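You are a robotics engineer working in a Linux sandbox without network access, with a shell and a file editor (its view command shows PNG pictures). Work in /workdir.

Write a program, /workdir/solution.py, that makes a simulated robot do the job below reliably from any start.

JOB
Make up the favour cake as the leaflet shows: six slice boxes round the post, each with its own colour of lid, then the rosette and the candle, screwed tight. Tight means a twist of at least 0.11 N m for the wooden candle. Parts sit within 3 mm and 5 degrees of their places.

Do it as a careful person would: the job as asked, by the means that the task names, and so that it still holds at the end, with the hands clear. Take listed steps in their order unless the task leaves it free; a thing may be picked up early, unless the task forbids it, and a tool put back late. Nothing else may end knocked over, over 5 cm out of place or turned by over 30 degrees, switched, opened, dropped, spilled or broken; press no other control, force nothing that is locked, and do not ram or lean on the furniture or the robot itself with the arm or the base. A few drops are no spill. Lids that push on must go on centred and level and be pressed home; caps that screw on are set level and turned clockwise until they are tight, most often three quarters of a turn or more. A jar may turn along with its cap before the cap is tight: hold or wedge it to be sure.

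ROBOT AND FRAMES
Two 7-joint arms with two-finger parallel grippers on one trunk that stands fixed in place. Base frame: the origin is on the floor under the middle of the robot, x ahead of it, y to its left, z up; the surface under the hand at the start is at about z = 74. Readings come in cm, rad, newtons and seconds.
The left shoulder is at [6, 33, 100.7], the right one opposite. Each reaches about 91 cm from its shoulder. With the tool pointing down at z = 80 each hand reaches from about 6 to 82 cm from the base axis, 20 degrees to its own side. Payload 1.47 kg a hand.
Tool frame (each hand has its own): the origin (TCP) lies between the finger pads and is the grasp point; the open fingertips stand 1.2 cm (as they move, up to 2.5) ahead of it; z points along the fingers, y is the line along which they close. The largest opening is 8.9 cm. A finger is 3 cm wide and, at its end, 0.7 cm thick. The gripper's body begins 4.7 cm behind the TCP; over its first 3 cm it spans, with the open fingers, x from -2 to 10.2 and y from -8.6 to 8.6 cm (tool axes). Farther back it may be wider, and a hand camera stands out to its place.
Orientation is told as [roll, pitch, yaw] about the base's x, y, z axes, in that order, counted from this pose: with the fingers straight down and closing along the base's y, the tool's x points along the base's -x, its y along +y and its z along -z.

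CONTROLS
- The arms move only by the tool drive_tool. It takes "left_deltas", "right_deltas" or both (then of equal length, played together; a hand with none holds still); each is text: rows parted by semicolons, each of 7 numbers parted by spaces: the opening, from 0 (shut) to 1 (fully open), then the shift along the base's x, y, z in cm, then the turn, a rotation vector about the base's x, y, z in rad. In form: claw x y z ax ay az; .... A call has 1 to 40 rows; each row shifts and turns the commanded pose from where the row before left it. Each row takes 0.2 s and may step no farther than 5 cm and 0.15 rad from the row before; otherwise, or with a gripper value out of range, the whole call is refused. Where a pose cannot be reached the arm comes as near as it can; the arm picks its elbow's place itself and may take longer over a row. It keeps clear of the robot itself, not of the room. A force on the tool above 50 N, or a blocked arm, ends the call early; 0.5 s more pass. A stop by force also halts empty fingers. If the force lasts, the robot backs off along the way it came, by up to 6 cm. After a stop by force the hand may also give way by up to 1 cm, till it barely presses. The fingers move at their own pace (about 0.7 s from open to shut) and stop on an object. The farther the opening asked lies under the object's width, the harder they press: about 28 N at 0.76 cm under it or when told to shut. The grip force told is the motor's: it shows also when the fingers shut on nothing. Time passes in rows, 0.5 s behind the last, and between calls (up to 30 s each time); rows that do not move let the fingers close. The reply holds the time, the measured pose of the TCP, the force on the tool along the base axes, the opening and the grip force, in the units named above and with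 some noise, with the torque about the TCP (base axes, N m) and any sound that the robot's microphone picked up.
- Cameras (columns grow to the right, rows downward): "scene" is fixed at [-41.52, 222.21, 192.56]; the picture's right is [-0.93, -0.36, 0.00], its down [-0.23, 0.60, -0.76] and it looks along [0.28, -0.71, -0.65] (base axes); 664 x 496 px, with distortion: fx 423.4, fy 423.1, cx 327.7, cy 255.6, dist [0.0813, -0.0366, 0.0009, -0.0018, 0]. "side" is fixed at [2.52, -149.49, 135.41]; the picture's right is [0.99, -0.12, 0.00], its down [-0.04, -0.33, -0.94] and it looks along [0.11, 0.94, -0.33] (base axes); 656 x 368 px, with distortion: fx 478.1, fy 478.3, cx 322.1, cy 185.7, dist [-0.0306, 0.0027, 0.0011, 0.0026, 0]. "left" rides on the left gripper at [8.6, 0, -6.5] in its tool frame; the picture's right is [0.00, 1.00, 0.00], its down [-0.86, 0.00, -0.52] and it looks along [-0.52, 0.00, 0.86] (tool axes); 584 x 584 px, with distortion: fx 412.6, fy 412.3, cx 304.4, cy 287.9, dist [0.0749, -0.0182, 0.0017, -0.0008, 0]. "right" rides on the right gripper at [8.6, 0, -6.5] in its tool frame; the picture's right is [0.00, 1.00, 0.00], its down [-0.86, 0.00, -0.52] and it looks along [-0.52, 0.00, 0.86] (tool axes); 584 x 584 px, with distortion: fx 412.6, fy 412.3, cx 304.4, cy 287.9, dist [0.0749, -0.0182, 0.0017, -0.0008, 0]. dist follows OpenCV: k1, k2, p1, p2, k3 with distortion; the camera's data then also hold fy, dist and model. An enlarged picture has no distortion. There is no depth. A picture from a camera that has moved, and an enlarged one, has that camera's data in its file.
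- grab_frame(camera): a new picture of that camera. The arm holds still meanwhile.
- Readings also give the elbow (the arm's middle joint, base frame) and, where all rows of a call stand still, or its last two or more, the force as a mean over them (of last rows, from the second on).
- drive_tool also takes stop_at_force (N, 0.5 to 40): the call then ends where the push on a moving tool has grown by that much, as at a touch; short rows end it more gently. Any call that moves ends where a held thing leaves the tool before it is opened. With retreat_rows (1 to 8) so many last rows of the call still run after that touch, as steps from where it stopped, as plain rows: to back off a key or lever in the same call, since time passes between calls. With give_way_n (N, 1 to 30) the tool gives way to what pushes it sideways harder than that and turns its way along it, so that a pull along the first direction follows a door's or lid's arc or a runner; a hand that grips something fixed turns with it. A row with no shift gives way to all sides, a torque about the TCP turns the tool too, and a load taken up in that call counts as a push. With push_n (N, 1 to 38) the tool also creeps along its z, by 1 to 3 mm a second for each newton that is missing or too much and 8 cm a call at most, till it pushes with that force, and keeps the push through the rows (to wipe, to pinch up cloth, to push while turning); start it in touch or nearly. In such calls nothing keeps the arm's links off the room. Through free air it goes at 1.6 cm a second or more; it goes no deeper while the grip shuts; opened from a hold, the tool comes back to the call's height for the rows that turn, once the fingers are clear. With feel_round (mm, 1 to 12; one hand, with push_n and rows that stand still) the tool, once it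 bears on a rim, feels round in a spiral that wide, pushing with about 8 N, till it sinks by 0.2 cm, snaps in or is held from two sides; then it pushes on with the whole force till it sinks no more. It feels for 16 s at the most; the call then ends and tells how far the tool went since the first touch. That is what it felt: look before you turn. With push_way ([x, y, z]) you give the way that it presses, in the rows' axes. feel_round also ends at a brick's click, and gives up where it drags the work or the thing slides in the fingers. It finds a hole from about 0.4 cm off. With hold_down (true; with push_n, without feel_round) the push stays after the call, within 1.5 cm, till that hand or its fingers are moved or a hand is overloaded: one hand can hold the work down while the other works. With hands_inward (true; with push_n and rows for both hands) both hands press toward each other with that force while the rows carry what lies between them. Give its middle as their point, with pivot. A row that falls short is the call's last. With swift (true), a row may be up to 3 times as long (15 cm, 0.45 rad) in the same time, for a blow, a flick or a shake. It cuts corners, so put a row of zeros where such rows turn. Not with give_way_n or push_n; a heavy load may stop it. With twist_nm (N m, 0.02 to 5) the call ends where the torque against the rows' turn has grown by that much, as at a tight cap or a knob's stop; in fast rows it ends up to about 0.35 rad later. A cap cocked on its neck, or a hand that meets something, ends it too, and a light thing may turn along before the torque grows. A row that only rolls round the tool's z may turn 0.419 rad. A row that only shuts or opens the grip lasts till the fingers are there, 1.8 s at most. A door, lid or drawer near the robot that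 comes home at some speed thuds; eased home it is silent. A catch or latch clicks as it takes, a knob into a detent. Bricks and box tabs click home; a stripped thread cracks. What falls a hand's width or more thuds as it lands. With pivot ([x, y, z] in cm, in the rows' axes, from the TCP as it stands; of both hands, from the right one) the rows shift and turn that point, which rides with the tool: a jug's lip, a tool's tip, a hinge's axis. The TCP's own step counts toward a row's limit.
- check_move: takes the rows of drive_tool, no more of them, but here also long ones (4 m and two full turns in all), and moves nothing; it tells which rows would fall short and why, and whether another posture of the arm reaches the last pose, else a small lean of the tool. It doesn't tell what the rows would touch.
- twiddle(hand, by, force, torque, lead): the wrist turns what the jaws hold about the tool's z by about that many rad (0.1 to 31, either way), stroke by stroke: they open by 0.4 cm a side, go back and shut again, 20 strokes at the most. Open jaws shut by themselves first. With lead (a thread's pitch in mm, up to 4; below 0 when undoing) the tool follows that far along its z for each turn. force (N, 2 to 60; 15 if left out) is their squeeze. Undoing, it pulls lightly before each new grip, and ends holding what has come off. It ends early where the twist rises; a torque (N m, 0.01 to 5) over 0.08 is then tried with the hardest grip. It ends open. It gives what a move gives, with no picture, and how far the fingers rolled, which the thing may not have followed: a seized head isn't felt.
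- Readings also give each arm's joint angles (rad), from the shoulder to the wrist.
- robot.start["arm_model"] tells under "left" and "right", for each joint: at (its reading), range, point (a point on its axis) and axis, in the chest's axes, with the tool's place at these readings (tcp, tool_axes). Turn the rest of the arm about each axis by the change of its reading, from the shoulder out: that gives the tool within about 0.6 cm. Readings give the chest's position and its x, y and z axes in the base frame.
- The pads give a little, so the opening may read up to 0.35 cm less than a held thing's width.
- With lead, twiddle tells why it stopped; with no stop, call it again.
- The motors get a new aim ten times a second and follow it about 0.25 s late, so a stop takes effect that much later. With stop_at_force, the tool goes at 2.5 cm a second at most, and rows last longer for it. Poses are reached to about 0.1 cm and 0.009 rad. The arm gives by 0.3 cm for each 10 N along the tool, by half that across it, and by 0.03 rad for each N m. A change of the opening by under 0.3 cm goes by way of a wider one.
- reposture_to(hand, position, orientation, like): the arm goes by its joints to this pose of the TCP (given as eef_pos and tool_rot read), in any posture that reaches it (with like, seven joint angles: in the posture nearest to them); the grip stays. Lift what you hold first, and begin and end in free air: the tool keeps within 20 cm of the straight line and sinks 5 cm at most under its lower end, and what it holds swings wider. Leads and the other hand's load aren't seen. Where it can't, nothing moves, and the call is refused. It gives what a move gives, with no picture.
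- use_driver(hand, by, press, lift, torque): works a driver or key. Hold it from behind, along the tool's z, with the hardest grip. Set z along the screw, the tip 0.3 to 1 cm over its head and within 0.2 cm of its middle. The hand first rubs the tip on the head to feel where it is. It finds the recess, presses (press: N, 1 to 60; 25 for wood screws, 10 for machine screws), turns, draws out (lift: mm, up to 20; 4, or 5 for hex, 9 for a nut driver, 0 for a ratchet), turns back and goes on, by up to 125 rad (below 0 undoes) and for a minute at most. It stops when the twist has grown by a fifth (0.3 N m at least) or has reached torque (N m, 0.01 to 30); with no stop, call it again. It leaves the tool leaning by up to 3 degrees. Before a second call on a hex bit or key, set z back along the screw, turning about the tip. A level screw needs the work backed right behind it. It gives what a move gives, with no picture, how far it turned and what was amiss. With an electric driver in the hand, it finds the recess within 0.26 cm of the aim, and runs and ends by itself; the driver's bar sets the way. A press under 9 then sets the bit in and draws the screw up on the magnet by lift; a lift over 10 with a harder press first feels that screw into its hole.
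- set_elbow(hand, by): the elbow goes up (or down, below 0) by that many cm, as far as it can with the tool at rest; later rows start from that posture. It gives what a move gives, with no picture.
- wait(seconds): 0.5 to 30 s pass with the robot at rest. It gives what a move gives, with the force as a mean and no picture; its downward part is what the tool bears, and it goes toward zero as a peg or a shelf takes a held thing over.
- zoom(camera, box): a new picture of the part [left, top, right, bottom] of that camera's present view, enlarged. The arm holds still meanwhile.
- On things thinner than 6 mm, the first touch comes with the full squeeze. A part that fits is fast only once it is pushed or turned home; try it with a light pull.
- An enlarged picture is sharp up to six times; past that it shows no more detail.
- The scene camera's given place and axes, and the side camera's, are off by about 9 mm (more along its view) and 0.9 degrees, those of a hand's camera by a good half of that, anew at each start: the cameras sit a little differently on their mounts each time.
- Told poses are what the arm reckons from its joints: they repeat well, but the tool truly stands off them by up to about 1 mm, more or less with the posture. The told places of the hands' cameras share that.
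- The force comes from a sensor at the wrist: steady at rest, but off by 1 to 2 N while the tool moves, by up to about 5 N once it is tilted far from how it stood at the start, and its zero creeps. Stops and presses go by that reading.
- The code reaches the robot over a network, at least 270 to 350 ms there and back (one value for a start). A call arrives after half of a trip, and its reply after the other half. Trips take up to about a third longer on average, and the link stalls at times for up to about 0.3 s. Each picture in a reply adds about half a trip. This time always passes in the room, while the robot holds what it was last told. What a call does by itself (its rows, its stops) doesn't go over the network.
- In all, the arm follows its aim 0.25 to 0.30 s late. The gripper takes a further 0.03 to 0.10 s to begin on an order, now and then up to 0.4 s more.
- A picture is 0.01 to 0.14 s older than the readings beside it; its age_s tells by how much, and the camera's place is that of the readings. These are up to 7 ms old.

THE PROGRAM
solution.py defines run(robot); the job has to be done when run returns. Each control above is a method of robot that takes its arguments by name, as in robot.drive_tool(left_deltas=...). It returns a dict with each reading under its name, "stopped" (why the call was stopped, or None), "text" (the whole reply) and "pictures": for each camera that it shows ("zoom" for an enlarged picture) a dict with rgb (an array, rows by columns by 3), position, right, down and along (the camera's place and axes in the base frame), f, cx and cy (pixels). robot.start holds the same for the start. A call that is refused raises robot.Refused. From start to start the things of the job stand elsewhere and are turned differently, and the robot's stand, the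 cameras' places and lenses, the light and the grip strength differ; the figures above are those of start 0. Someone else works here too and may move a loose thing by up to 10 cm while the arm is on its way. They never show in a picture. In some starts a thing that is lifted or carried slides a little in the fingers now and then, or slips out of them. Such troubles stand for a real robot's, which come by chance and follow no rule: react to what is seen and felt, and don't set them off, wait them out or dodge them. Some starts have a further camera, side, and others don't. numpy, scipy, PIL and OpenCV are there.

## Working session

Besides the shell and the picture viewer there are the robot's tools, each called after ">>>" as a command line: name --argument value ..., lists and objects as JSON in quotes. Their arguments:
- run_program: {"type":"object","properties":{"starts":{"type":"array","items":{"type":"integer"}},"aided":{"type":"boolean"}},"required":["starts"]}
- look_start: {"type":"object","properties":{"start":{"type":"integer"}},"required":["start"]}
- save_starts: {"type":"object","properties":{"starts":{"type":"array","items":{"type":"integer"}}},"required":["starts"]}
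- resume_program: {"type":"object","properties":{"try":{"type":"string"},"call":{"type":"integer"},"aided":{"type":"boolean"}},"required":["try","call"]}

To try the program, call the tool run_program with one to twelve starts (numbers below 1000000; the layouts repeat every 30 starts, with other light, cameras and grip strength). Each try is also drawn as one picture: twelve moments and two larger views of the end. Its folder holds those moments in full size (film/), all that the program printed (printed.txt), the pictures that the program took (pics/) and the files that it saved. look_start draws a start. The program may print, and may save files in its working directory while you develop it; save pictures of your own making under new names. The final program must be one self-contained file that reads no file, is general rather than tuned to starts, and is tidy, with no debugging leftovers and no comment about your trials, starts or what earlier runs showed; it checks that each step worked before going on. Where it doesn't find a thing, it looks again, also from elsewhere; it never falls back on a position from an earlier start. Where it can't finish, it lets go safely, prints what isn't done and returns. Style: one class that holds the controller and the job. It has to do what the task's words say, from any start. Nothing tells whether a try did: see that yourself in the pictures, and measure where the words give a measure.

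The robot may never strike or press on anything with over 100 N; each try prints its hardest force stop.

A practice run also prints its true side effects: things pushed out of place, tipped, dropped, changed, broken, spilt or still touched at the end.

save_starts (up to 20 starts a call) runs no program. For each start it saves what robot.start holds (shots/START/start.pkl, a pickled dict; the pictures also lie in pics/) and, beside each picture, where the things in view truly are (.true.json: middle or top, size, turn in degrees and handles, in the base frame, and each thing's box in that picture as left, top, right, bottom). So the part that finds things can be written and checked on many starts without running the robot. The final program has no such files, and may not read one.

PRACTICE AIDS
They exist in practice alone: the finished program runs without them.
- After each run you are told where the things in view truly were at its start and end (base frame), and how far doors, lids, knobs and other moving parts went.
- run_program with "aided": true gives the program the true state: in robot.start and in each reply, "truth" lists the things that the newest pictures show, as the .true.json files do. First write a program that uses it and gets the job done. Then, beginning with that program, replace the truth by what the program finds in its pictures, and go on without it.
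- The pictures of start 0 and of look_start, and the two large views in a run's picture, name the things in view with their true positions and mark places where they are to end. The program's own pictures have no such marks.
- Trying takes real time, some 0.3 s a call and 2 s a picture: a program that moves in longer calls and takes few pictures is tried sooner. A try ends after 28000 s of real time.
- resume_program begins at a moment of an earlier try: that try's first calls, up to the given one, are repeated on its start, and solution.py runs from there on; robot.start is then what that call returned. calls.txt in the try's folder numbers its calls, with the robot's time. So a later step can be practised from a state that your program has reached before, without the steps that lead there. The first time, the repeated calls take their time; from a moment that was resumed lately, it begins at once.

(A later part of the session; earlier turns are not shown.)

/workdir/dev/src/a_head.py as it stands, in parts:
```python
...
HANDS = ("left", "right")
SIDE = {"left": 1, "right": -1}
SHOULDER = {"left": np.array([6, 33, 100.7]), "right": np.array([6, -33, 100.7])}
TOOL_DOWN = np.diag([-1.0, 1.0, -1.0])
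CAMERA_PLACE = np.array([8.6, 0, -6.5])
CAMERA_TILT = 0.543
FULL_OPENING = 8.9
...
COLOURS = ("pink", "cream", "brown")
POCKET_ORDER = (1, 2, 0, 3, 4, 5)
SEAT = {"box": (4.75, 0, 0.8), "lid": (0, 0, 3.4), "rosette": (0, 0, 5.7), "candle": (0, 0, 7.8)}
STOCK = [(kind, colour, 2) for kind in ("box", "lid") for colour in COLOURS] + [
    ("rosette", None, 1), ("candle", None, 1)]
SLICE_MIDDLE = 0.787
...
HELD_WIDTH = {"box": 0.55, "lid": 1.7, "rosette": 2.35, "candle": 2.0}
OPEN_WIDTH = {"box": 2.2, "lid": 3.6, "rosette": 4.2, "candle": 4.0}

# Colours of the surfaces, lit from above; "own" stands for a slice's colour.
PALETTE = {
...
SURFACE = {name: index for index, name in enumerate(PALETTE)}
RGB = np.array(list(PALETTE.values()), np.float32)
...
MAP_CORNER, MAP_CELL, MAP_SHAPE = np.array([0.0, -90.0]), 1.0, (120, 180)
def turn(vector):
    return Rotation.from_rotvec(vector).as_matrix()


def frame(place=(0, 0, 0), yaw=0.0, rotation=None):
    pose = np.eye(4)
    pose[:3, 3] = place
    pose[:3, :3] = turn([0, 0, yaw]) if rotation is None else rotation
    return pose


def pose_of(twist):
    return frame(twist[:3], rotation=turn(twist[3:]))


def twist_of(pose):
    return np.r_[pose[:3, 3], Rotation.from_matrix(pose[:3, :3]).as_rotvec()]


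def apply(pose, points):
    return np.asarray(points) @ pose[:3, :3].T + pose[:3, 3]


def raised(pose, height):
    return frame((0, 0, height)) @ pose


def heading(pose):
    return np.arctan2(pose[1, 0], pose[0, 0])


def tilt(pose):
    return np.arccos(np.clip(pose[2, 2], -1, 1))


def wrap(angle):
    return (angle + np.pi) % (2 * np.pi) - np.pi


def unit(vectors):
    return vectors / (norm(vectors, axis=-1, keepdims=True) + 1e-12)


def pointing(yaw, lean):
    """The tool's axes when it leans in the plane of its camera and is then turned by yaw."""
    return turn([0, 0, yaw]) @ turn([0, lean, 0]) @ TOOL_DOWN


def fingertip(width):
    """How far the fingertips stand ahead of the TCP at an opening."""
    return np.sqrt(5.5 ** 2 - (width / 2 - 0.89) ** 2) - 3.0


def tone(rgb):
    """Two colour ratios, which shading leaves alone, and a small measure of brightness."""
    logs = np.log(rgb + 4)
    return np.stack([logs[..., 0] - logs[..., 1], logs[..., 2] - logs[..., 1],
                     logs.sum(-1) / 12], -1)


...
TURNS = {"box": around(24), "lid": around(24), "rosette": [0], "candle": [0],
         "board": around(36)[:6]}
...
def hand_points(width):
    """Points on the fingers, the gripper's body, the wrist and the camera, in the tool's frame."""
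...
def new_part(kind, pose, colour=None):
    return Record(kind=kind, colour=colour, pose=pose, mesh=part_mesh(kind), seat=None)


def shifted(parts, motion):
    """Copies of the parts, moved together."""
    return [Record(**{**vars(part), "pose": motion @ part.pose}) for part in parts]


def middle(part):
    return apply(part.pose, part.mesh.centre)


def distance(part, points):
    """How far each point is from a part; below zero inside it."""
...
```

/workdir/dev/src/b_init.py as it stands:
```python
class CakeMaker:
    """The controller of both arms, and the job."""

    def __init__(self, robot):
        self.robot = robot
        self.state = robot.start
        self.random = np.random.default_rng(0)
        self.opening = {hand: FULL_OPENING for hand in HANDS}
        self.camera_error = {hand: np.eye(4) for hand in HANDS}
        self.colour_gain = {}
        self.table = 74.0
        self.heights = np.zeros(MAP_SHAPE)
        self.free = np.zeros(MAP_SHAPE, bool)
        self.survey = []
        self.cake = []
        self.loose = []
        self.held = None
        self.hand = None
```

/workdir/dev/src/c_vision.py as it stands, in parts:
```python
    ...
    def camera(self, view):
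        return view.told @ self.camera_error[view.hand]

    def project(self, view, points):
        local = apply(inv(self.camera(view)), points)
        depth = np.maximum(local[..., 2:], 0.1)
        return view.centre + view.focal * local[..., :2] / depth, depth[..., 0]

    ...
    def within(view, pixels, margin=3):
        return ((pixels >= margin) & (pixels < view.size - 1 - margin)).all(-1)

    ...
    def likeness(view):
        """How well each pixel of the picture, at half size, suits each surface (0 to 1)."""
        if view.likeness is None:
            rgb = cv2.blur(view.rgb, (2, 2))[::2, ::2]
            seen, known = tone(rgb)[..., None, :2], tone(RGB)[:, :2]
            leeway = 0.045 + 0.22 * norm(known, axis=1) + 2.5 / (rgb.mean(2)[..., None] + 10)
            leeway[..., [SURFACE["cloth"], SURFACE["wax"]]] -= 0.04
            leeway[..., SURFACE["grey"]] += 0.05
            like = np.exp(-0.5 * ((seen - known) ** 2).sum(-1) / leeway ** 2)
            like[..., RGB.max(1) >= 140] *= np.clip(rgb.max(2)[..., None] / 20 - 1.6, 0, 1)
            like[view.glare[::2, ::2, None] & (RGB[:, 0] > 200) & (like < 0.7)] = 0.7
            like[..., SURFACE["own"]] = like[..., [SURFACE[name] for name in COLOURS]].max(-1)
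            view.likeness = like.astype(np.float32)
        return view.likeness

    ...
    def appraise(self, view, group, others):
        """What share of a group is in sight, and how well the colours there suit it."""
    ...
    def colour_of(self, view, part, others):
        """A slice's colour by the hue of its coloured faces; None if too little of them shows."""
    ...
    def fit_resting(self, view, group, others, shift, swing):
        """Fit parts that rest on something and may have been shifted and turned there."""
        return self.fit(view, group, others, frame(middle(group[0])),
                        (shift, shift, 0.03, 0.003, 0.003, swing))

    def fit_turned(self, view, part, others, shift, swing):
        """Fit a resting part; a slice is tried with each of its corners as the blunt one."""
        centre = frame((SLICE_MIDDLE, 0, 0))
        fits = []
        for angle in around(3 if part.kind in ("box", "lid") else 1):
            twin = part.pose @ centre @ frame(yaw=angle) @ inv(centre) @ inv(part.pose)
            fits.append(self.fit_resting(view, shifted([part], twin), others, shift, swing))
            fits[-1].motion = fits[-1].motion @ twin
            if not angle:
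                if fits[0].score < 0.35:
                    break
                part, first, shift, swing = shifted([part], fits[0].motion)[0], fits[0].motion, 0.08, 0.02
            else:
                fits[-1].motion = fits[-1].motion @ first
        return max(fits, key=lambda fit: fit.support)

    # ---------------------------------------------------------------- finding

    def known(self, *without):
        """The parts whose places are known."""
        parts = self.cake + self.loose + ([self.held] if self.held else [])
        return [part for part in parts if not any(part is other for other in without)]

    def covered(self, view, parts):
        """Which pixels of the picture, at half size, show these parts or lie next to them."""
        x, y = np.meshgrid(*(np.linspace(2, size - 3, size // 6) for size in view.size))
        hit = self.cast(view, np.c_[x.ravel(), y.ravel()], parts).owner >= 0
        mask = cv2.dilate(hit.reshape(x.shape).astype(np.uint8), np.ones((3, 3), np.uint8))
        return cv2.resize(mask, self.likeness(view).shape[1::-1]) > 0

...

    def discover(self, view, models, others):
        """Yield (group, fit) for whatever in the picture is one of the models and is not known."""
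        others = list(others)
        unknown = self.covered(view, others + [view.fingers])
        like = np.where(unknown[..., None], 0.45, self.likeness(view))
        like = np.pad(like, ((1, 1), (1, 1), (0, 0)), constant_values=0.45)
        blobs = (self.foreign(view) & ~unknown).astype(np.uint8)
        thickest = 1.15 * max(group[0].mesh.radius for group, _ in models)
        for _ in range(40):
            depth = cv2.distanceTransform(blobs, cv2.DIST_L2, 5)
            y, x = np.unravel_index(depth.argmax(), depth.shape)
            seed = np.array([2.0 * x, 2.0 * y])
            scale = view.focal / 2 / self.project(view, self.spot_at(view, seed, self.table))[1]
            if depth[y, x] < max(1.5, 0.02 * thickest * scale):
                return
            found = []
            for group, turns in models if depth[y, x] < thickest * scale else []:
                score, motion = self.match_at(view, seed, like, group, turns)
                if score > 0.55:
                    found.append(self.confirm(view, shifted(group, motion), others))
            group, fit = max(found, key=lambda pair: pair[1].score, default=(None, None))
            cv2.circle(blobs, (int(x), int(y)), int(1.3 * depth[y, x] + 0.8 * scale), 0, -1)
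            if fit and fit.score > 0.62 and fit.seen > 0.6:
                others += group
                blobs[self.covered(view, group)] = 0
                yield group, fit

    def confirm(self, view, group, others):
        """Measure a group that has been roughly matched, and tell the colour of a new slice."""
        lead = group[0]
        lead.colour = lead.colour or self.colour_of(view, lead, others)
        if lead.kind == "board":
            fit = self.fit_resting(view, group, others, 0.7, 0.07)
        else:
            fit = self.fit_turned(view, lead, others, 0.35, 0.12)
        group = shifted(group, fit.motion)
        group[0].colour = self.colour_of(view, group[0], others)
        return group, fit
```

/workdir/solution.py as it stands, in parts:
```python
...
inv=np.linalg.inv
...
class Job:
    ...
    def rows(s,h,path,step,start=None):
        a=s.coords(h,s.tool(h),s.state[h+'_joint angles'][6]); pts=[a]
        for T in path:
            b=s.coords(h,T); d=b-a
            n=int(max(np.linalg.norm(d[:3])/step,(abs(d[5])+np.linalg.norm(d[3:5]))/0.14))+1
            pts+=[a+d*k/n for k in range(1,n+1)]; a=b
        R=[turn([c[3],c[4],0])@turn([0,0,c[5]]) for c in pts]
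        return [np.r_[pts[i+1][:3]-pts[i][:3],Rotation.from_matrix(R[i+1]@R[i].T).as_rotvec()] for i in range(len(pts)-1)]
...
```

```bash
cd /workdir/dev/src; python - <<'E'
p='c_vision.py'; s=open(p).read()
a=s.index("            seen, known = tone(rgb)"); b=s.index("            like[..., RGB.max(1) >= 140]")
s=s[:a]+'''            seen, known = tone(rgb)[..., :2], tone(RGB)[:, :2]
            strength = norm(known, axis=1)
            leeway = 0.045 + 0.15 * strength + 2.5 / (rgb.mean(2)[..., None] + 10)
            leeway[..., [SURFACE["cloth"], SURFACE["wax"]]] -= 0.02
            leeway[..., SURFACE["grey"]] += 0.05
            along = seen @ unit(known).T
            nearest = np.clip(along, np.minimum(0.85 * strength, 0.25 + 0.2 * strength), 1.15 * strength)
            miss = (seen ** 2).sum(2, keepdims=True) - 2 * along * nearest + nearest ** 2
            like = np.exp(-0.5 * miss / leeway ** 2)
'''+s[b:]
a=s.index("    def fit_turned"); b=s.index("    # ---------------------------------------------------------------- finding")
s=s[:a]+'''    def fit_loose(self, view, part, others, shift, swing):
        """Fit a resting part; a slice is then tried with each of its corners as the blunt one."""
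        first = best = self.fit_resting(view, [part], others, shift, swing)
        if part.kind in ("box", "lid") and first.score > 0.4:
            centre = first.motion @ part.pose @ frame((SLICE_MIDDLE, 0, 0))
            for angle in around(3)[1:]:
                twin = centre @ frame(yaw=angle) @ inv(centre) @ first.motion
                fit = self.fit_resting(view, shifted([part], twin), others, 0.08, 0.02)
                fit.motion = fit.motion @ twin
                best = fit if fit.support > best.support else best
        return best

'''+s[b:]
s=s.replace("self.fit_turned(","self.fit_loose(").replace("fit.score > 0.62 and fit.seen > 0.6","fit.score > GOOD_FIT and fit.seen > 0.6")
open(p,'w').write(s)
p='a_head.py'; s=open(p).read()
s=s.replace('''# Colours of the surfaces''','''# The places, told from its seat, at which a part is looked at on its way in; and the last push (N).
WAY_IN = {"box": ((2.5, 0, 2.6), (0.35, 0, 1.4)), "lid": ((1.5, 0, 2.8), (0, 0, 1.7)),
          "rosette": ((0, 0, 4.4), (0, 0, 2.9)), "candle": ((0, 0, 2.4), (0, 0, 0.8))}
HOVER = 9.0
TRIES = 6

# Where the left hand's camera looks down on the table; the right hand's places mirror them.
SURVEY_HEIGHT = 112.0
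SURVEY = ((36, 44), (57, 52), (76, 42), (76, 14), (57, 18), (36, 14))
PARK = (34, 46)

# A fit counts from this score on.
GOOD_FIT = 0.56

# Colours of the surfaces''')
open(p,'w').write(s)
p='b_init.py'; s=open(p).read()
s=s.replace('''        self.survey = []
''','''        self.pale = np.zeros(MAP_SHAPE, bool)
        self.shots = {hand: [] for hand in HANDS}
''').replace('''        self.held = None
''','''        self.held = None
        self.grasp = None
''').replace('''        self.hand = None
''','''        self.hand = None
        self.steps = [Record(kind=kind, colour=COLOURS[pocket % 3], pocket=pocket, part=None, tries=0)
                      for kind in ("box", "lid") for pocket in POCKET_ORDER]
        self.steps += [Record(kind=kind, colour=None, pocket=None, part=None, tries=0)
                       for kind in ("rosette", "candle")]
        self.tight = False
''')
open(p,'w').write(s)
E
cat > d_world.py <<'E'
    # ---------------------------------------------------------------- keeping track

    def missing(self):
        """The kinds of part of which fewer are known than the cake needs."""
        have = [(part.kind, part.colour) for part in self.known()]
        return sorted({kind for kind, colour, count in STOCK if have.count((kind, colour)) < count})

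    def forget(self, part):
        self.loose = [other for other in self.loose if other is not part]

    def move_cake(self, motion):
        """Shift the cake by a measured motion, keeping it flat on the table."""
        pose = motion @ self.cake[0].pose
        pose = frame((*pose[:2, 3], self.table), heading(pose))
        for part in self.cake:
            part.pose = pose @ part.seat

    def locate_cake(self, view):
        """Measure the cake where it was last seen, else look for it in the whole picture."""
        others = self.known(*self.cake)
        fit = self.fit_resting(view, self.cake, others, 0.3, 0.03)
        if fit.score > GOOD_FIT:
            self.move_cake(fit.motion)
            return True
        turns = wrap(around(36)) if len(self.cake) > 1 else TURNS["board"] - np.pi / 6
        for group, _ in self.discover(view, [(self.cake, turns)], others, least_seen=0.3):
            self.move_cake(group[0].pose @ inv(self.cake[0].pose))
            return True
        return False

    def review(self, view):
        """Strike the loose parts that a picture shows to be gone, and add those that it shows new."""
        for part in self.loose:
            if self.within(view, self.project(view, middle(part))[0]):
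                seen, suits = self.appraise(view, [part], self.known(part))
                if seen > 0.7 and suits < 0.4:
                    self.forget(part)
        models = [([new_part(kind, frame((0, 0, self.table)))], TURNS[kind])
                  for kind in self.missing()]
        if models:
            self.loose += [group[0] for group, _ in self.discover(view, models, self.known())]
        self.chart(view)

    def chart(self, view):
        """Add a picture to the map of how tall the things are that stand about beside the parts."""
        cells = np.stack(np.indices(MAP_SHAPE), -1).reshape(-1, 2)
        ground = np.c_[MAP_CORNER + (cells + 0.5) * MAP_CELL, np.full(len(cells), self.table)]
        pixels, depth = self.project(view, ground)
        shown = np.flatnonzero(self.within(view, pixels) & (depth < 55))
        x, y = (pixels[shown] / 2).astype(int).T
        like = self.likeness(view)[y, x]
        clear = ~self.covered(view, [view.fingers])[y, x]
        self.free.flat[shown] |= clear & (like[:, SURFACE["cloth"]] > 0.3)
        self.pale.flat[shown] |= clear & (like[:, SURFACE["white"]] > 0.4)
        for part in self.known():
            self.free.flat[distance(part, ground + [0, 0, 0.2]) < 2] = True
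        square = lambda side: np.ones((side, side), np.uint8)
        taken = cv2.morphologyEx((~self.free).astype(np.uint8), cv2.MORPH_OPEN, square(3))
        leaflet = taken & cv2.morphologyEx(self.pale.astype(np.uint8), cv2.MORPH_CLOSE, square(7))
        leaflet = taken & cv2.dilate(cv2.morphologyEx(leaflet, cv2.MORPH_OPEN, square(11)), square(5))
        heights = 4.0 * taken
        for row in range(1, MAP_SHAPE[0]):
            slope = np.clip(heights[row - 1] + 1.75 * MAP_CELL, 3, 25)
            heights[row] = np.where(leaflet[row], slope, heights[row])
        self.heights = cv2.dilate(heights, square(3))

    def overview(self, x, y):
        """Look straight down on a place of the table, as nearly as a hand can."""
        stays = self.hand is not None and y * SIDE[self.hand] > -8
        self.take_over(self.hand if stays else HANDS[int(y < 0)])
        self.opening[self.hand] = FULL_OPENING
        self.travel(self.looking_down(np.clip(x, 34, 78), np.clip(y, -54, 54)))
        return self.look()

    @staticmethod
    def looking_down(x, y):
        rotation = pointing(np.pi, CAMERA_TILT)
        return frame([x, y, SURVEY_HEIGHT] - rotation @ CAMERA_PLACE, rotation=rotation)

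    def survey(self, offset=0.0):
        """Yield pictures that cover the table."""
        for hand in HANDS[::-1] if self.hand == HANDS[1] else HANDS:
            for x, y in SURVEY:
                yield self.overview(x - offset, (y + offset) * SIDE[hand])

    def search(self, spot):
        """Look round a place till the cake and all parts are known, then all over the table."""
        x, y = spot[:2]
        for dx, dy in ((-3, 0), (-10, 10), (4, -10)):
            self.take_stock(self.overview(x + dx, y + dy))
            if not self.missing():
                return

    def search_all(self, wanted):
        for offset in (0, 7):
            for view in self.survey(offset):
                self.take_stock(view)
                if wanted():
                    return

    def take_stock(self, view):
        if self.appraise(view, self.cake, self.loose)[0] > 0.5:
            self.locate_cake(view)
        self.review(view)

    def get_to_know_the_table(self):
        """Find the board, true up both cameras on it, then find the parts and what stands about."""
        views, model = [], ([new_part("board", frame((0, 0, self.table)))], TURNS["board"])
        for offset in (0, 7):
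            views += self.survey(offset)
            found = [pair for view in views for pair in self.discover(view, [model], [])]
            if found:
                break
        else:
            raise RuntimeError("the cake board is nowhere to be seen")
        board = max(found, key=lambda pair: pair[1].score * pair[1].seen)[0][0]
        board.pose = frame(board.pose[:3, 3], (heading(board.pose) + 2) % (np.pi / 3) - 2)
        board.seat, self.cake = np.eye(4), [board]
        for view in views:
            self.chart(view)
        for hand in (self.hand, HANDS[self.hand == HANDS[0]]):
            self.take_over(hand)
            self.calibrate()
        self.free[:] = self.pale[:] = False
        for view in views:
            self.review(view)

    def calibrate(self):
        """Find how the working hand's camera truly sits, from views of the board all round."""
        board = self.cake[0]
        for _ in range(2):
            shots = []
            for swing, away in ((0, 36), (1.5, 23), (0, 21), (-1.5, 23), (0.8, 28), (-0.8, 28)):
                pose = self.viewpoint(board.pose[:3, 3], swing, away)
                if pose is None or len(shots) == 4:
                    continue
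                self.travel(pose)
                view, group = self.look(), [board]
                for doubt in ((0.8, 0.8, 0.5, 0.015, 0.015, 0.03), (0.3, 0.3, 0.5, 0.03, 0.03, 0.02)):
                    fit = self.fit(view, group, [], group[0].pose, doubt)
                    group = shifted(group, fit.motion)
                if fit.score < GOOD_FIT:
                    self.locate_cake(view)
                    continue
                shots.append((view.told, inv(self.camera(view)) @ group[0].pose))
                misfit = self.solve_camera(shots)
            if len(shots) > 2 and misfit < 4:
                return
        raise RuntimeError(f"the {self.hand} camera's pictures of the board do not agree")

    def solve_camera(self, shots):
        """Set the camera's error and the board's place so that all shots agree; give the misfit."""
        board = self.cake[0]

        def misfits(values):
            pose = board.pose @ frame((*values[6:8], values[9]), values[8])
            gaps = [twist_of(inv(pose) @ told @ pose_of(values[:6]) @ seen) for told, seen in shots]
            return np.r_[(np.array(gaps) / [0.05, 0.05, 0.08, 0.005, 0.005, 0.004]).ravel(),
                         values[:3] / 0.5, values[3:6] / 0.012, values[9] / 0.03]

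        solved = least_squares(misfits, np.zeros(10))
        self.camera_error[self.hand] = pose_of(solved.x[:6])
        self.move_cake(board.pose @ frame((*solved.x[6:8], 0), solved.x[8]) @ inv(board.pose))
        return np.abs(solved.fun[:-7]).max()

    def viewpoint(self, spot, swing, away):
        """A free pose in reach from which the camera sees a spot, swung round from straight on."""
        yaw = self.bearing(self.hand, spot) + np.pi + swing
        for lean in (0.1, 0.3, CAMERA_TILT, 0.75):
            rotation = pointing(yaw, lean)
            sight = rotation @ [-np.sin(CAMERA_TILT - 0.12), 0, np.cos(CAMERA_TILT - 0.12)]
            pose = frame(spot - away * sight - rotation @ CAMERA_PLACE, rotation=rotation)
            points = apply(pose, hand_points(FULL_OPENING))
            if self.slack(self.hand, pose) > 1 and self.clearance(points, self.known()) > 2.5:
                return pose
        return None

E
cat > e_motion.py <<'E'
    # ---------------------------------------------------------------- moving

    def reading(self, name):
        return self.state[f"{self.hand}_{name}"]

    def width(self):
        return self.reading("grip_width")

    def tool(self):
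        rotation = Rotation.from_euler("xyz", self.reading("tool_rot")).as_matrix()
        return frame(self.reading("eef_pos"), rotation=rotation @ TOOL_DOWN)

    @staticmethod
    def bearing(hand, place):
        return np.arctan2(*(place - SHOULDER[hand])[1::-1])

    def coordinates(self, hand, pose, roll=0.0):
        """A pose as place, lean and yaw, with the yaw counted the way that the wrist can turn."""
        rotation = pose[:3, :3] @ TOOL_DOWN
        lean = unit(np.array([-rotation[1, 2], rotation[0, 2], 0])) * tilt(rotation)
        usual = self.bearing(hand, pose[:3, 3]) + SIDE[hand] * (np.pi + roll - 0.25)
        return np.r_[pose[:3, 3], lean[:2], usual + wrap(heading(turn(-lean) @ rotation) - usual)]

    def slack(self, hand, pose):
        """How far a pose is within the arm's reach and the wrist's range; below zero if outside."""
        wrist = apply(pose, (0, 0, -24.7)) - SHOULDER[hand]
        along = wrist @ pose[:3, 2]
        reach = 64 - np.hypot(along, np.sqrt(wrist @ wrist - along ** 2) - 7.6)
        yaw = SIDE[hand] * (self.coordinates(hand, pose)[5] - self.bearing(hand, pose[:3, 3]))
        return min(reach, 10 * (yaw - 0.3), 10 * (2 * np.pi - 0.8 - yaw), SIDE[hand] * pose[1, 3] + 28)

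    def poses_along(self, path, step, swing=0.14):
        """The poses from the tool's present one through those of a path, in even steps."""
        marks = [self.coordinates(self.hand, self.tool(), self.reading("joint angles")[6])]
        for pose in path:
            start, end = marks[-1], self.coordinates(self.hand, pose)
            way = end - start
            count = int(max(norm(way[:3]) / step, (norm(way[3:5]) + abs(way[5])) / swing) + 0.98)
            marks += list(np.linspace(start, end, count + 1)[1:])
        marks = np.array(marks)
        poses = np.tile(np.eye(4), (len(marks), 1, 1))
        poses[:, :3, 3] = marks[:, :3]
        poses[:, :3, :3] = (turn(np.c_[marks[:, 3:5], np.zeros(len(marks))])
                            @ turn(marks[:, 5:] * [0, 0, 1]) @ TOOL_DOWN)
        return poses

    def drive(self, rows, **options):
        """Send rows to the working hand; tell why they were stopped, if they were."""
        claw = self.opening[self.hand] / FULL_OPENING
        for first in range(0, len(rows), 40):
            text = "; ".join(" ".join(f"{value:.5f}" for value in (claw, *row))
                             for row in rows[first:first + 40])
            self.state = self.robot.drive_tool(**{f"{self.hand}_deltas": text}, **options)
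            if self.held:
                self.held.pose = self.tool() @ inv(self.grasp)
            if self.state["stopped"]:
                break
        return self.state["stopped"]

    def move(self, *path, step=4.0, **options):
        """Move along a path; tell whether the tool got to its end."""
        for _ in range(3):
            poses = self.poses_along(path, step)
            turns = Rotation.from_matrix(poses[1:, :3, :3] @ poses[:-1, :3, :3].transpose(0, 2, 1)
                                         ).as_rotvec() if len(poses) > 1 else np.zeros((0, 3))
            if self.drive([*np.c_[np.diff(poses[:, :3, 3], axis=0), turns], np.zeros(6)], **options):
                return False
            miss, path = twist_of(inv(path[-1]) @ self.tool()), path[-1:]
            if norm(miss[:3]) < 0.13 and norm(miss[3:]) < 0.012 or norm(miss[:3]) > 3:
                break
        return norm(miss[:3]) < 0.3 and norm(miss[3:]) < 0.03

    def creep(self, *path, force=4.0, step=0.5):
        """Move slowly and stop at a touch; tell whether the tool got to the end untouched."""
        return self.move(*path, step=step, stop_at_force=force)

    def grip(self, opening):
        self.opening[self.hand] = opening
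        self.drive([np.zeros(6)] * 2)

    def clearance(self, points, parts):
        """The least gap from the points to the parts, the table and what else stands on it."""
        x, y = np.clip((points[:, :2] - MAP_CORNER) // MAP_CELL, 0, np.array(MAP_SHAPE) - 1).astype(int).T
        above = points[:, 2] - self.table
        least = np.where(self.heights[x, y] > 0, above - self.heights[x, y], 3 * above).min()
        for part in parts:
            near = ((points - middle(part)) ** 2).sum(1) < (part.mesh.radius + 3) ** 2
            if near.any():
                least = min(least, distance(part, points[near]).min())
        return least

    def travel(self, goal):
        """Go to a pose by the lowest way that is clear, nearer to the robot if need be."""
        start, parts = self.tool(), self.known(self.held)
        points = np.r_[hand_points(round(self.width(), 1)),
                       hand_points(round(self.opening[self.hand] or self.width(), 1))]
        if self.held:
            points = np.r_[points, apply(inv(self.grasp), self.held.mesh.points)]
        best = (-np.inf, None)
        for rise, back in sorted(product(range(0, 30), (0, 10, 20)), key=lambda way: way[0] + 0.7 * way[1]):
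            level = min(start[2, 3], goal[2, 3]) + rise
            first, last = (raised(pose, max(0, level - pose[2, 3])) for pose in (start, goal))
            inner = [frame((-np.clip(pose[0, 3] - 40, 0, back), 0, 0)) @ pose for pose in (first, last)]
            path = [first, *inner, last]
            poses = self.poses_along(path, 1.5, 0.12)
            poses = poses[np.argmax(poses[:, 2, 3] > first[2, 3] - 0.05):]
            swept = points @ poses[:, :3, :3].transpose(0, 2, 1) + poses[:, None, :3, 3]
            gap = self.clearance(swept.reshape(-1, 3), parts)
            if gap > best[0] + 0.05 and min(self.slack(self.hand, pose) for pose in (first, last)) > min(
                    -1, self.slack(self.hand, start) - 1):
                best = (gap, path)
                if gap > 1.5:
                    break
        if best[0] < 0.3:
            raise RuntimeError("there is no clear way for the hand")
        return self.move(*best[1], goal, step=3.0 if self.held else 4.5)

    def park(self):
        self.opening[self.hand] = FULL_OPENING
        self.travel(self.looking_down(PARK[0], PARK[1] * SIDE[self.hand]))

    def take_over(self, hand):
        """Make this the working hand, with the other one out of its way."""
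        if hand != self.hand:
            self.hand = HANDS[hand == HANDS[0]]
            self.park()
            self.hand = hand

    # ---------------------------------------------------------------- planning

    @staticmethod
    @lru_cache(None)
    def grasps(kind):
        """The ways to hold a part, as poses of the tool in its frame, the plainest first."""
        found = []
        for lean in np.radians([0, 10, -10, 20, -20, 30, -30, 40, -40, 48, -48]):
            slant = abs(np.sin(lean))
            if kind == "box":
                aside = -1.2 * np.sin(lean)
                sites = [((SLICE_MIDDLE + 2.345 * np.cos(wall), 2.345 * np.sin(wall), 2 + 0.9 * slant),
                          wall + side * np.pi / 2, 0.5 * bool(wall))
                         for wall in around(3) for side in (1, -1)]
            else:
                aside = 0 if kind == "candle" else -np.clip(2.5 * lean, -0.9, 0.9)
                x, z = {"lid": (1, 1.75), "rosette": (0, 0.5), "candle": (0, 1.8)}[kind]
                sites = [((x, 0, z + (1.55 - abs(aside)) * slant), yaw, 0) for yaw in around(24)]
            for place, yaw, cost in sites:
                rotation = pointing(yaw, lean)
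                pose = frame(place - rotation @ [aside, 0, fingertip(HELD_WIDTH[kind])], rotation=rotation)
                found.append(Record(pose=pose, lean=abs(lean), cost=cost + 10 * abs(lean)))
        return sorted(found, key=lambda grasp: grasp.cost)

    def margin(self, hand, part, pose):
        """How safely a hand can come to a pose and leave it again; below zero if it cannot."""
        slack = min(self.slack(hand, pose), self.slack(hand, raised(pose, 7)))
        if slack < 0:
            return slack
        points = hand_points(OPEN_WIDTH[part.kind])
        swept = np.concatenate([apply(pose, points - [0, 0, back]) for back in (0, 0.7, 3, 6)])
        return min(slack / 3 + 0.1, self.clearance(swept, self.known(part)) - 0.3, 1.2)

    def plan(self, part, goals, most_lean):
        """The best hand, grasp and goal to take a part to one of the goals, or None."""
        best = None
        for grasp, hand in product(self.grasps(part.kind), HANDS):
            start = part.pose @ grasp.pose
            cost = (grasp.cost + 0.01 * norm(start[:3, 3] - SHOULDER[hand]) + 0.2 * (hand != self.hand)
                    + 2 * sum(hand == other and norm(start - pose) < 2 for other, pose in self.failed))
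            if grasp.lean > most_lean or best and cost > best.cost:
                continue
            first = self.margin(hand, part, start)
            for number, goal in enumerate(goals if first >= 0 else []):
                end = goal @ grasp.pose
                swing = abs(self.coordinates(hand, end)[5] - self.coordinates(hand, start)[5])
                total = cost + 0.15 * swing + 0.03 * norm(end[:3, 3] - start[:3, 3]) + 1.2 - first
                if best and total > best.cost:
                    continue
                last = self.margin(hand, part, end)
                if last >= 0 and (not best or total + 1.2 - last < best.cost):
                    best = Record(hand=hand, grasp=grasp.pose, goal=number, cost=total + 1.2 - last)
        return best

    def free_spots(self, part):
        """Open places on the cloth where a part could stand in easy reach, the nearest first."""
        room = cv2.distanceTransform((self.heights == 0).astype(np.uint8), cv2.DIST_L2, 5) * MAP_CELL
        spots = []
        for x, y in product(range(32, 68, 3), range(-48, 49, 3)):
            spot = np.array([x, y, self.table])
            gap = min([room[tuple(((spot[:2] - MAP_CORNER) // MAP_CELL).astype(int))]] + [
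                norm(spot - middle(other)) - other.mesh.radius for other in self.known(part)])
            if gap > part.mesh.radius + 1:
                spots.append((norm(spot - part.pose[:3, 3]) - 2 * min(gap - part.mesh.radius, 4), x, y))
        return [np.array([x, y, self.table]) for _, x, y in sorted(spots)]

    def plan_stopover(self, part, goals, most_lean):
        """A plan that sets a part down where it can be grasped afresh for one of the goals."""
        for spot in self.free_spots(part)[:20]:
            for yaw in heading(part.pose) + np.array([0, 0.7, -0.7, 1.5, -1.5, 2.3, -2.3]):
                stopover, start = frame(spot, yaw), part.pose
                part.pose = stopover
                onward = self.plan(part, goals, min(most_lean, 0.2))
                part.pose = start
                plan = onward and self.plan(part, [stopover], np.pi)
                if plan:
                    return plan, stopover
        return None, None

E
sed -i 's/        self.tight = False/        self.failed = []\n        self.tight = False/; /self.shots = {hand/d' b_init.py
python - <<'E'
p='c_vision.py'; s=open(p).read()
s=s.replace("def discover(self, view, models, others):","def discover(self, view, models, others, least_seen=0.6):").replace("fit.seen > 0.6:","fit.seen > least_seen:")
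open(p,'w').write(s)
E
cat > f_job.py <<'E'
    # ---------------------------------------------------------------- handling

    def holding(self):
        return abs(self.width() - HELD_WIDTH[self.held.kind]) < 0.3

    def withdraw(self, way=HOVER):
        """Draw the hand back along its fingers."""
        self.move(self.tool() @ frame((0, 0, -way)), step=2.0)

    def release(self):
        """Open the fingers and draw them back; the part that they held is loose again."""
        part, self.held = self.held, None
        self.loose.append(part)
        self.grip(OPEN_WIDTH[part.kind])
        self.withdraw()
        return part

    def measure_held(self, view):
        """Measure how the held part sits in the fingers; tell whether it was seen there."""
        part = self.held
        if not self.holding():
            return False
        others, pads = self.known(part), self.tool() @ frame((0, 0, fingertip(self.width()) - 0.7))
        spin = {"box": 0.015, "lid": 0.03, "rosette": 0.1, "candle": 0.001}[part.kind]
        best = self.fit(view, [part], others, pads, (0.05, 0.05, 0.05, 0.008, 0.01, spin))
        for doubt in ((0.15, 0.06, 0.4, 0.01, 0.08, 2 * spin), (0.5, 0.1, 0.8, 0.03, 0.3, 5 * spin)):
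            fit = self.fit(view, [part], others, pads, doubt)
            if fit.support > best.support + 0.05:
                best = fit
            if best.score > 0.75:
                break
        if best.score < GOOD_FIT:
            return False
        part.pose = best.motion @ part.pose
        self.grasp = inv(part.pose) @ self.tool()
        return True

    def pick(self, part, plan):
        """Take a part up as planned; tell whether it is in the hand."""
        self.take_over(plan.hand)
        self.opening[self.hand] = OPEN_WIDTH[part.kind]
        planned = part.pose @ plan.grasp
        if not self.travel(planned @ frame((0, 0, -HOVER))):
            self.failed.append((self.hand, planned))
            return False
        view, others = self.look(), self.known(part)
        fit = self.fit_loose(view, part, others, 0.3, 0.06)
        if fit.score < GOOD_FIT:
            self.forget(part)
            self.review(view)
            return False
        part.pose, colour = fit.motion @ part.pose, part.colour
        part.colour = self.colour_of(view, part, others) or colour
        self.review(view)
        pose = part.pose @ plan.grasp
        if part.colour != colour or norm(pose - planned) > 1.5 or self.margin(self.hand, part, pose) < -0.15:
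            return False
        if self.move(pose @ frame((0, 0, -5)), step=2.0) and self.creep(pose):
            self.grip(0)
            self.forget(part)
            self.held, self.grasp = part, plan.grasp
            if self.holding() and self.move(raised(pose, 2.5), step=1.0) and self.measure_held(self.look()):
                return True
            self.creep(pose)
            self.release()
        else:
            self.failed.append((self.hand, planned))
            self.withdraw()
        self.forget(part)
        self.review(self.look())
        return False

    def put_down(self, goal):
        """Stand the held part on the table."""
        if self.travel(raised(goal, 2.5) @ self.grasp) and self.measure_held(self.look()):
            self.creep(raised(goal, -0.3) @ self.grasp, force=3.0, step=0.3)
            self.release().pose = goal
            return True
        return False

    def get_rid(self):
        """End a carry that went wrong: set the part down if it is still held, else look for it."""
        part = self.held
        if self.width() > 0.3:
            self.move(raised(self.tool(), 3), step=1.0)
            for spot in self.free_spots(part):
                goals = [frame(spot, heading(part.pose) + yaw) for yaw in (0, 0.8, -0.8)]
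                goals = [goal for goal in goals if self.margin(self.hand, part, goal @ self.grasp) > 0.2]
                if goals and self.travel(raised(goals[0], 3) @ self.grasp):
                    self.creep(raised(goals[0], -1) @ self.grasp, force=3.0, step=0.3)
                    break
                if self.width() < 0.3:
                    break
        self.forget(self.release())
        self.search(middle(part))

    def find_cake_again(self):
        """Look for the cake from higher up, with the part in the hand."""
        for _ in range(2):
            if self.move(raised(self.tool(), 8), step=2.0) and self.locate_cake(self.look()):
                return True
        return False

    def off_seat(self, part, seat):
        """How far a part is from a place on the cake: across, in height and in angle."""
        miss = inv(self.cake[0].pose @ seat) @ part.pose
        angle = norm(twist_of(miss)[3:]) if part.colour else tilt(miss)
        return norm(miss[:2, 3]), abs(miss[2, 3]), angle

    def line_up(self, seat, offset, first):
        """Bring the held part to a place near its seat, correcting by sight."""
        part = self.held
        for _ in range(4):
            if not part.colour:
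                seat[:3, :3] = turn([0, 0, heading(part.pose) - heading(self.cake[0].pose)]) if not first else seat[:3, :3]
            goal = self.cake[0].pose @ seat @ frame(offset) @ self.grasp
            if self.margin(self.hand, part, self.cake[0].pose @ seat @ self.grasp) < -0.3:
                return False
            if not (self.travel(goal) if first else self.creep(goal)):
                return False
            view = self.look()
            if not self.measure_held(view):
                return False
            if not self.locate_cake(view):
                if not self.find_cake_again():
                    return False
                return None
            across, height, angle = self.off_seat(part, seat @ frame(offset))
            if across < (0.6 if first else 0.06) and height < 0.3 and angle < (0.1 if first else 0.02):
                break
            if not first and across > 1:
                return None
        return True

    def insert(self, seat):
        """Take the held part to its seat and press it home; tell whether it is there."""
        part = self.held
        far, near = WAY_IN[part.kind]
        for _ in range(4):
            lined_up = self.line_up(seat, far, True) and self.line_up(seat, near, False)
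            if lined_up is False:
                return False
            if lined_up:
                home = self.cake[0].pose @ seat @ self.grasp
                self.creep(raised(home, min(near[2], 1.1)) if part.colour else raised(home, near[2]),
                           raised(home, -0.2), force=3.5, step=0.25)
                if part.kind == "lid" or self.tool()[2, 3] > home[2, 3] + 0.2:
                    self.creep(raised(home, -0.4), force=8.0, step=0.2)
                view = self.look()
                if not self.measure_held(view):
                    return False
                if self.locate_cake(view):
                    across, height, angle = self.off_seat(part, seat)
                    if across < 0.22 and height < 0.2 and angle < 0.06:
                        return True
                self.move(raised(self.tool(), near[2]), step=0.5)
        return False

    def settle(self, step, part, seat, view):
        """Check by a picture that a part that was let go sits in its seat, and book it there."""
        if not self.locate_cake(view):
            return False
        others = self.known(part)
        part.pose = self.cake[0].pose @ seat
        fit = self.fit(view, [part], others, part.pose, (0.15, 0.15, 0.2, 0.03, 0.03, 0.04))
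        part.pose = fit.motion @ part.pose
        across, height, angle = self.off_seat(part, seat)
        if fit.score < GOOD_FIT or across > 0.25 or height > 0.22 or angle > 0.07:
            return False
        part.pose = self.cake[0].pose @ seat
        part.pose = self.fit_resting(view, [part], others, 0.08, 0.02).motion @ part.pose
        placed = inv(self.cake[0].pose) @ part.pose
        part.seat = frame((*placed[:2, 3], seat[2, 3]), heading(placed))
        self.forget(part)
        self.cake.append(part)
        step.part = part
        return True

    # ---------------------------------------------------------------- the job

    def seats(self, step):
        """The poses on the board in which the part of a step may sit."""
        if step.kind == "box":
            return [frame(yaw=step.pocket * np.pi / 3) @ frame(SEAT["box"])]
        if step.kind == "lid":
            box = next(other for other in self.steps if other.pocket == step.pocket).part
            return [box.seat @ frame(SEAT["lid"])]
        return [frame(SEAT[step.kind], yaw) for yaw in around(8)]

    def suitable(self, step):
        return [part for part in self.loose if (part.kind, part.colour) == (step.kind, step.colour)]

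    def attempt(self, step):
        """Make one try at a step of the leaflet."""
        if not self.suitable(step):
            self.search_all(lambda: self.suitable(step))
        seats = self.seats(step)
        goals = [self.cake[0].pose @ seat for seat in seats]
        most_lean = 0.01 if step.kind == "candle" else 0.36
        plans = [(self.plan(part, goals, most_lean), part) for part in self.suitable(step)]
        plan, part = min((pair for pair in plans if pair[0]), key=lambda pair: pair[0].cost, default=(None, None))
        stopover = None
        for other in [] if plan else self.suitable(step):
            (plan, stopover), part = self.plan_stopover(other, goals, most_lean), other
            if plan:
                break
        if not plan:
            raise RuntimeError(f"no {name_of(step)} can be seen in reach")
        if not self.pick(part, plan):
            if self.missing():
                self.search(middle(part))
        elif not (self.insert(seats[plan.goal]) if stopover is None else self.put_down(stopover)):
            self.get_rid()
        elif stopover is None:
            self.release()
            if not self.settle(step, part, seats[plan.goal], self.look()):
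                self.forget(part)
                self.search(middle(part))

    def screw_candle(self):
        pass

    def run(self):
        try:
            self.get_to_know_the_table()
            for step in self.steps:
                while step.part is None:
                    step.tries += 1
                    if step.tries > TRIES:
                        raise RuntimeError(f"the {name_of(step)} would not go on")
                    self.attempt(step)
            self.screw_candle()
            self.park()
        except (RuntimeError, self.robot.Refused) as trouble:
            print(f"Stopped: {trouble}.")
        for step in self.steps:
            if step.part is None:
                print(f"Not done: the {name_of(step)}.")


def name_of(step):
    return f"{step.colour} {step.kind}" if step.colour else step.kind


def run(robot):
    CakeMaker(robot).run()
E
cat > z_debug.py <<'E'


import pickle, time, traceback, os
class Dbg(CakeMaker):
    def __init__(s, robot):
        super().__init__(robot); s.log=[]; s.tr=None; s.cpu=time.process_time()
    def say(s,*a): print('%6.1f c%-3d'%(s.state['time_s'],s.robot.n),*a)
    def truth(s):
        t=s.state.get('truth')
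        if t is None: return None
        t=t['things'] if isinstance(t,dict) else t
        return t
    def cmp(s,part):
        t=s.tr
        if not t: return ''
        c=[x for x in t if x['name'].split()[-1]==part.kind]
        if not c: return 'notruth'
        m=middle(part); x=min(c,key=lambda x:norm(np.array(x['centre'])-m))
        per={'board':60,'rosette':1e-3,'candle':1e-3}.get(part.kind,360)
        return '[%s err %s yaw %.1f tilt %.1f/%s]'%(x['name'][:5],(m-x['centre']).round(2),(np.degrees(heading(part.pose))-x['yaw']+per/2)%per-per/2,np.degrees(tilt(part.pose)),x['tilt'])
    def look(s):
        v=super().look(); s.tr=s.truth() or s.tr
        pic=dict(s.state['pictures'][s.hand]); pic['rgb']=cv2.imencode('.png',pic['rgb'])[1]
        cp=lambda P:[dict(kind=p.kind,colour=p.colour,pose=p.pose.copy(),seat=p.seat) for p in P]
        s.log.append(dict(name=traceback.extract_stack()[-2].name,n=s.robot.n,hand=s.hand,pic=pic,tool=s.tool(),width=s.width(),truth=s.truth(),cam=s.camera_error[s.hand].copy(),cake=cp(s.cake),loose=cp(s.loose),held=cp([s.held] if s.held else []),gain=s.colour_gain[s.hand],table=s.table))
        v.id=len(s.log)-1; s.say('look #%d'%v.id,s.log[-1]['name'],s.hand); return v
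    def fit(s,view,group,others,axes,doubt):
        f=super().fit(view,group,others,axes,doubt); who=[x.name for x in traceback.extract_stack()[-6:-1]]
        if 'confirm' not in who: print('         fit %s%s sup %.2f suits %.2f seen %.2f d=%s'%(group[0].kind,'+%d'%(len(group)-1) if len(group)>1 else '',f.support,f.suits,f.seen,twist_of(inv(axes)@f.motion@axes).round(3).tolist()),s.cmp(shifted(group,f.motion)[0]))
        return f
    def discover(s,view,*a,**k):
        for g,f in super().discover(view,*a,**k):
            s.say('found in #%d'%view.id,g[0].kind,g[0].colour,g[0].pose[:3,3].round(1),'tilt %.0f sup %.2f suits %.2f seen %.2f'%(np.degrees(tilt(g[0].pose)),f.support,f.suits,f.seen),s.cmp(g[0])); yield g,f
    def drive(s,rows,**k):
        r=super().drive(rows,**k); snd=[l for l in s.state['text'].split('\n') if 'sound' in l.lower() or 'hear' in l.lower()]
        s.say('drive',s.hand[0],len(rows),k or '',s.reading('eef_pos'),'F',s.reading('force'),'w',s.width(),('STOP '+r[:110]) if r else '',snd or ''); return r
    def move(s,*path,**k):
        r=super().move(*path,**k)
        if not r: s.say('MISS',(s.tool()[:3,3]-path[-1][:3,3]).round(2),'%.3f'%norm(twist_of(inv(path[-1])@s.tool())[3:]))
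        return r
def _wrap(name,fmt):
    def f(s,*a,**k):
        t=time.process_time(); r=getattr(CakeMaker,name)(s,*a,**k); s.say(name.upper(),fmt(s,r,*a),'cpu %.1f'%(time.process_time()-t)); return r
    setattr(Dbg,name,f)
_wrap('solve_camera',lambda s,r,sh:'%d misfit %.1f %s %s'%(len(sh),r,twist_of(s.camera_error[s.hand]).round(3).tolist(),s.cmp(s.cake[0])))
_wrap('pick',lambda s,r,p,pl:'%s %s %s lean %.0f cost %.1f -> %s'%(p.colour,p.kind,pl.hand,np.degrees(np.pi-tilt(pl.grasp)),pl.cost,r))
for _n in('insert','put_down','get_rid','search','search_all','find_cake_again','screw_candle'): _wrap(_n,lambda s,r,*a:'-> %s missing %s'%(r,s.missing()))
_wrap('get_to_know_the_table',lambda s,r:'missing %s n=%d'%(s.missing(),len(s.loose)))
_wrap('plan_stopover',lambda s,r,*a:'%s'%(r[1][:3,3] if r[0] else None))
_wrap('settle',lambda s,r,st,p,seat,v:'%s %s off %s %s'%(name_of(st),r,np.round(s.off_seat(p,seat),3),s.cmp(p)))
_wrap('off_seat_',lambda s,r,*a:'')
def _off(s,part,seat):
    r=CakeMaker.off_seat(s,part,seat); print('         off',np.round(r,3)); return r
Dbg.off_seat=_off
class Count:
    def __init__(s,r): s.r=r; s.n=0; s.start=r.start; s.Refused=r.Refused
    def __getattr__(s,name):
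        def f(**k): s.n+=1; return getattr(s.r,name)(**k)
        return f
def run(robot):
    j=Dbg(Count(robot))
    try: j.run()
    except Exception: traceback.print_exc(file=__import__('sys').stdout)
    finally:
        pickle.dump(dict(log=j.log,heights=j.heights,free=j.free,pale=j.pale),open('log.pkl','wb')); print('.\n'*60); j.say('END cpu %.0f'%(time.process_time()-j.cpu),[st.tries for st in j.steps],[int(st.part is not None) for st in j.steps],j.tight)
E
cd /workdir; cat > dev/build.sh <<'E'
#!/bin/sh
cd /workdir; if [ "$1" = final ]; then cat dev/src/[a-y]_*.py > solution.py; else cat dev/src/[a-z]_*.py > solution.py; fi; python -m py_compile solution.py && wc -l solution.py
E
chmod +x dev/build.sh; cp solution.py dev/candle_exp.py; dev/build.sh; python /tmp/t1.py | cut -c1-120
```

```text
1321 solution.py
view 0 0.07 0.38 2.54
   box brown | box brown [ 0.34  0.09 -0.  ] -0.3 sup 0.68 suits 0.86 seen 1.00
   lid cream | lid cream [ 0.23  0.24 -0.01] -0.2 sup 0.94 suits 0.89 seen 1.00
view 1 0.05 0.30 2.69
   box brown | box brown [ 0.59  0.17 -0.  ] -0.5 sup 0.77 suits 0.83 seen 1.00
   lid brown | lid brown [ 0.44  0.1  -0.01] 0.1 sup 0.89 suits 0.91 seen 1.00
   lid cream | lid cream [ 0.46  0.27 -0.  ] -0.3 sup 0.93 suits 0.86 seen 0.72
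view 2 0.03 0.39 3.63
   box brown | box brown [ 0.52  0.06 -0.01] 0.0 sup 0.58 suits 0.85 seen 0.93
   lid pink | lid pink [ 0.48  0.09 -0.  ] -0.0 sup 0.75 suits 0.95 seen 1.00
   rosette None | rosette None [ 0.43  0.12 -0.  ] 107.9 sup 0.80 suits 0.95 seen 1.00
view 3 0.04 0.39 2.50
   lid pink | lid pink [ 0.17  0.04 -0.01] 0.1 sup 0.92 suits 0.94 seen 1.00
   lid cream | lid cream [ 0.29 -0.08 -0.01] -0.2 sup 0.93 suits 0.86 seen 1.00
   lid brown | lid brown [ 0.42  0.11 -0.01] 0.4 sup 0.93 suits 0.90 seen 1.00
view 4 0.04 0.43 2.48
   box cream | box cream [ 0.43 -1.16  0.02] 0.6 sup 0.73 suits 0.92 seen 1.00
   box pink | box pink [ 0.18 -1.1   0.01] 0.4 sup 0.52 suits 0.78 seen 1.00
   candle None | candle None [ 0.17 -0.87  0.  ] 77.8 sup 0.65 suits 0.88 seen 1.00
view 5 0.04 0.55 3.26
   box cream | box cream [-0.07 -0.99  0.01] -0.3 sup 0.69 suits 0.88 seen 0.63
   box cream | box cream [-0.17 -1.35  0.01] 0.0 sup 0.62 suits 0.90 seen 0.99
   box pink | box pink [-0.04 -1.05  0.01] 0.6 sup 0.75 suits 0.75 seen 1.00
   lid pink | lid pink [ 0.06 -0.93  0.  ] 0.5 sup 0.90 suits 0.95 seen 1.00
   lid cream | lid cream [-0.03 -1.29  0.01] 0.8 sup 0.66 suits 0.93 seen 1.00
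   candle None | candle None [-0.2  -1.01 -0.  ] 77.3 sup 0.57 suits 0.86 seen 1.00
view 6 0.03 0.38 2.67
   box cream | box cream [ 0.09 -1.13  0.01] 0.1 sup 0.59 suits 0.85 seen 1.00
   rosette None | rosette None [-0.05 -1.03  0.  ] 102.0 sup 0.71 suits 0.76 seen 1.00
view 7 0.04 0.36 1.97
   board None | board None [ 0.22 -1.3   0.02] 60.2 sup 0.55 suits 0.85 seen 1.00
   lid pink | lid pink [-0.19 -1.01 -0.  ] 1.0 sup 0.93 suits 0.94 seen 1.00
   lid brown | lid brown [-0.07 -1.1   0.  ] 0.9 sup 0.94 suits 0.84 seen 1.00
```

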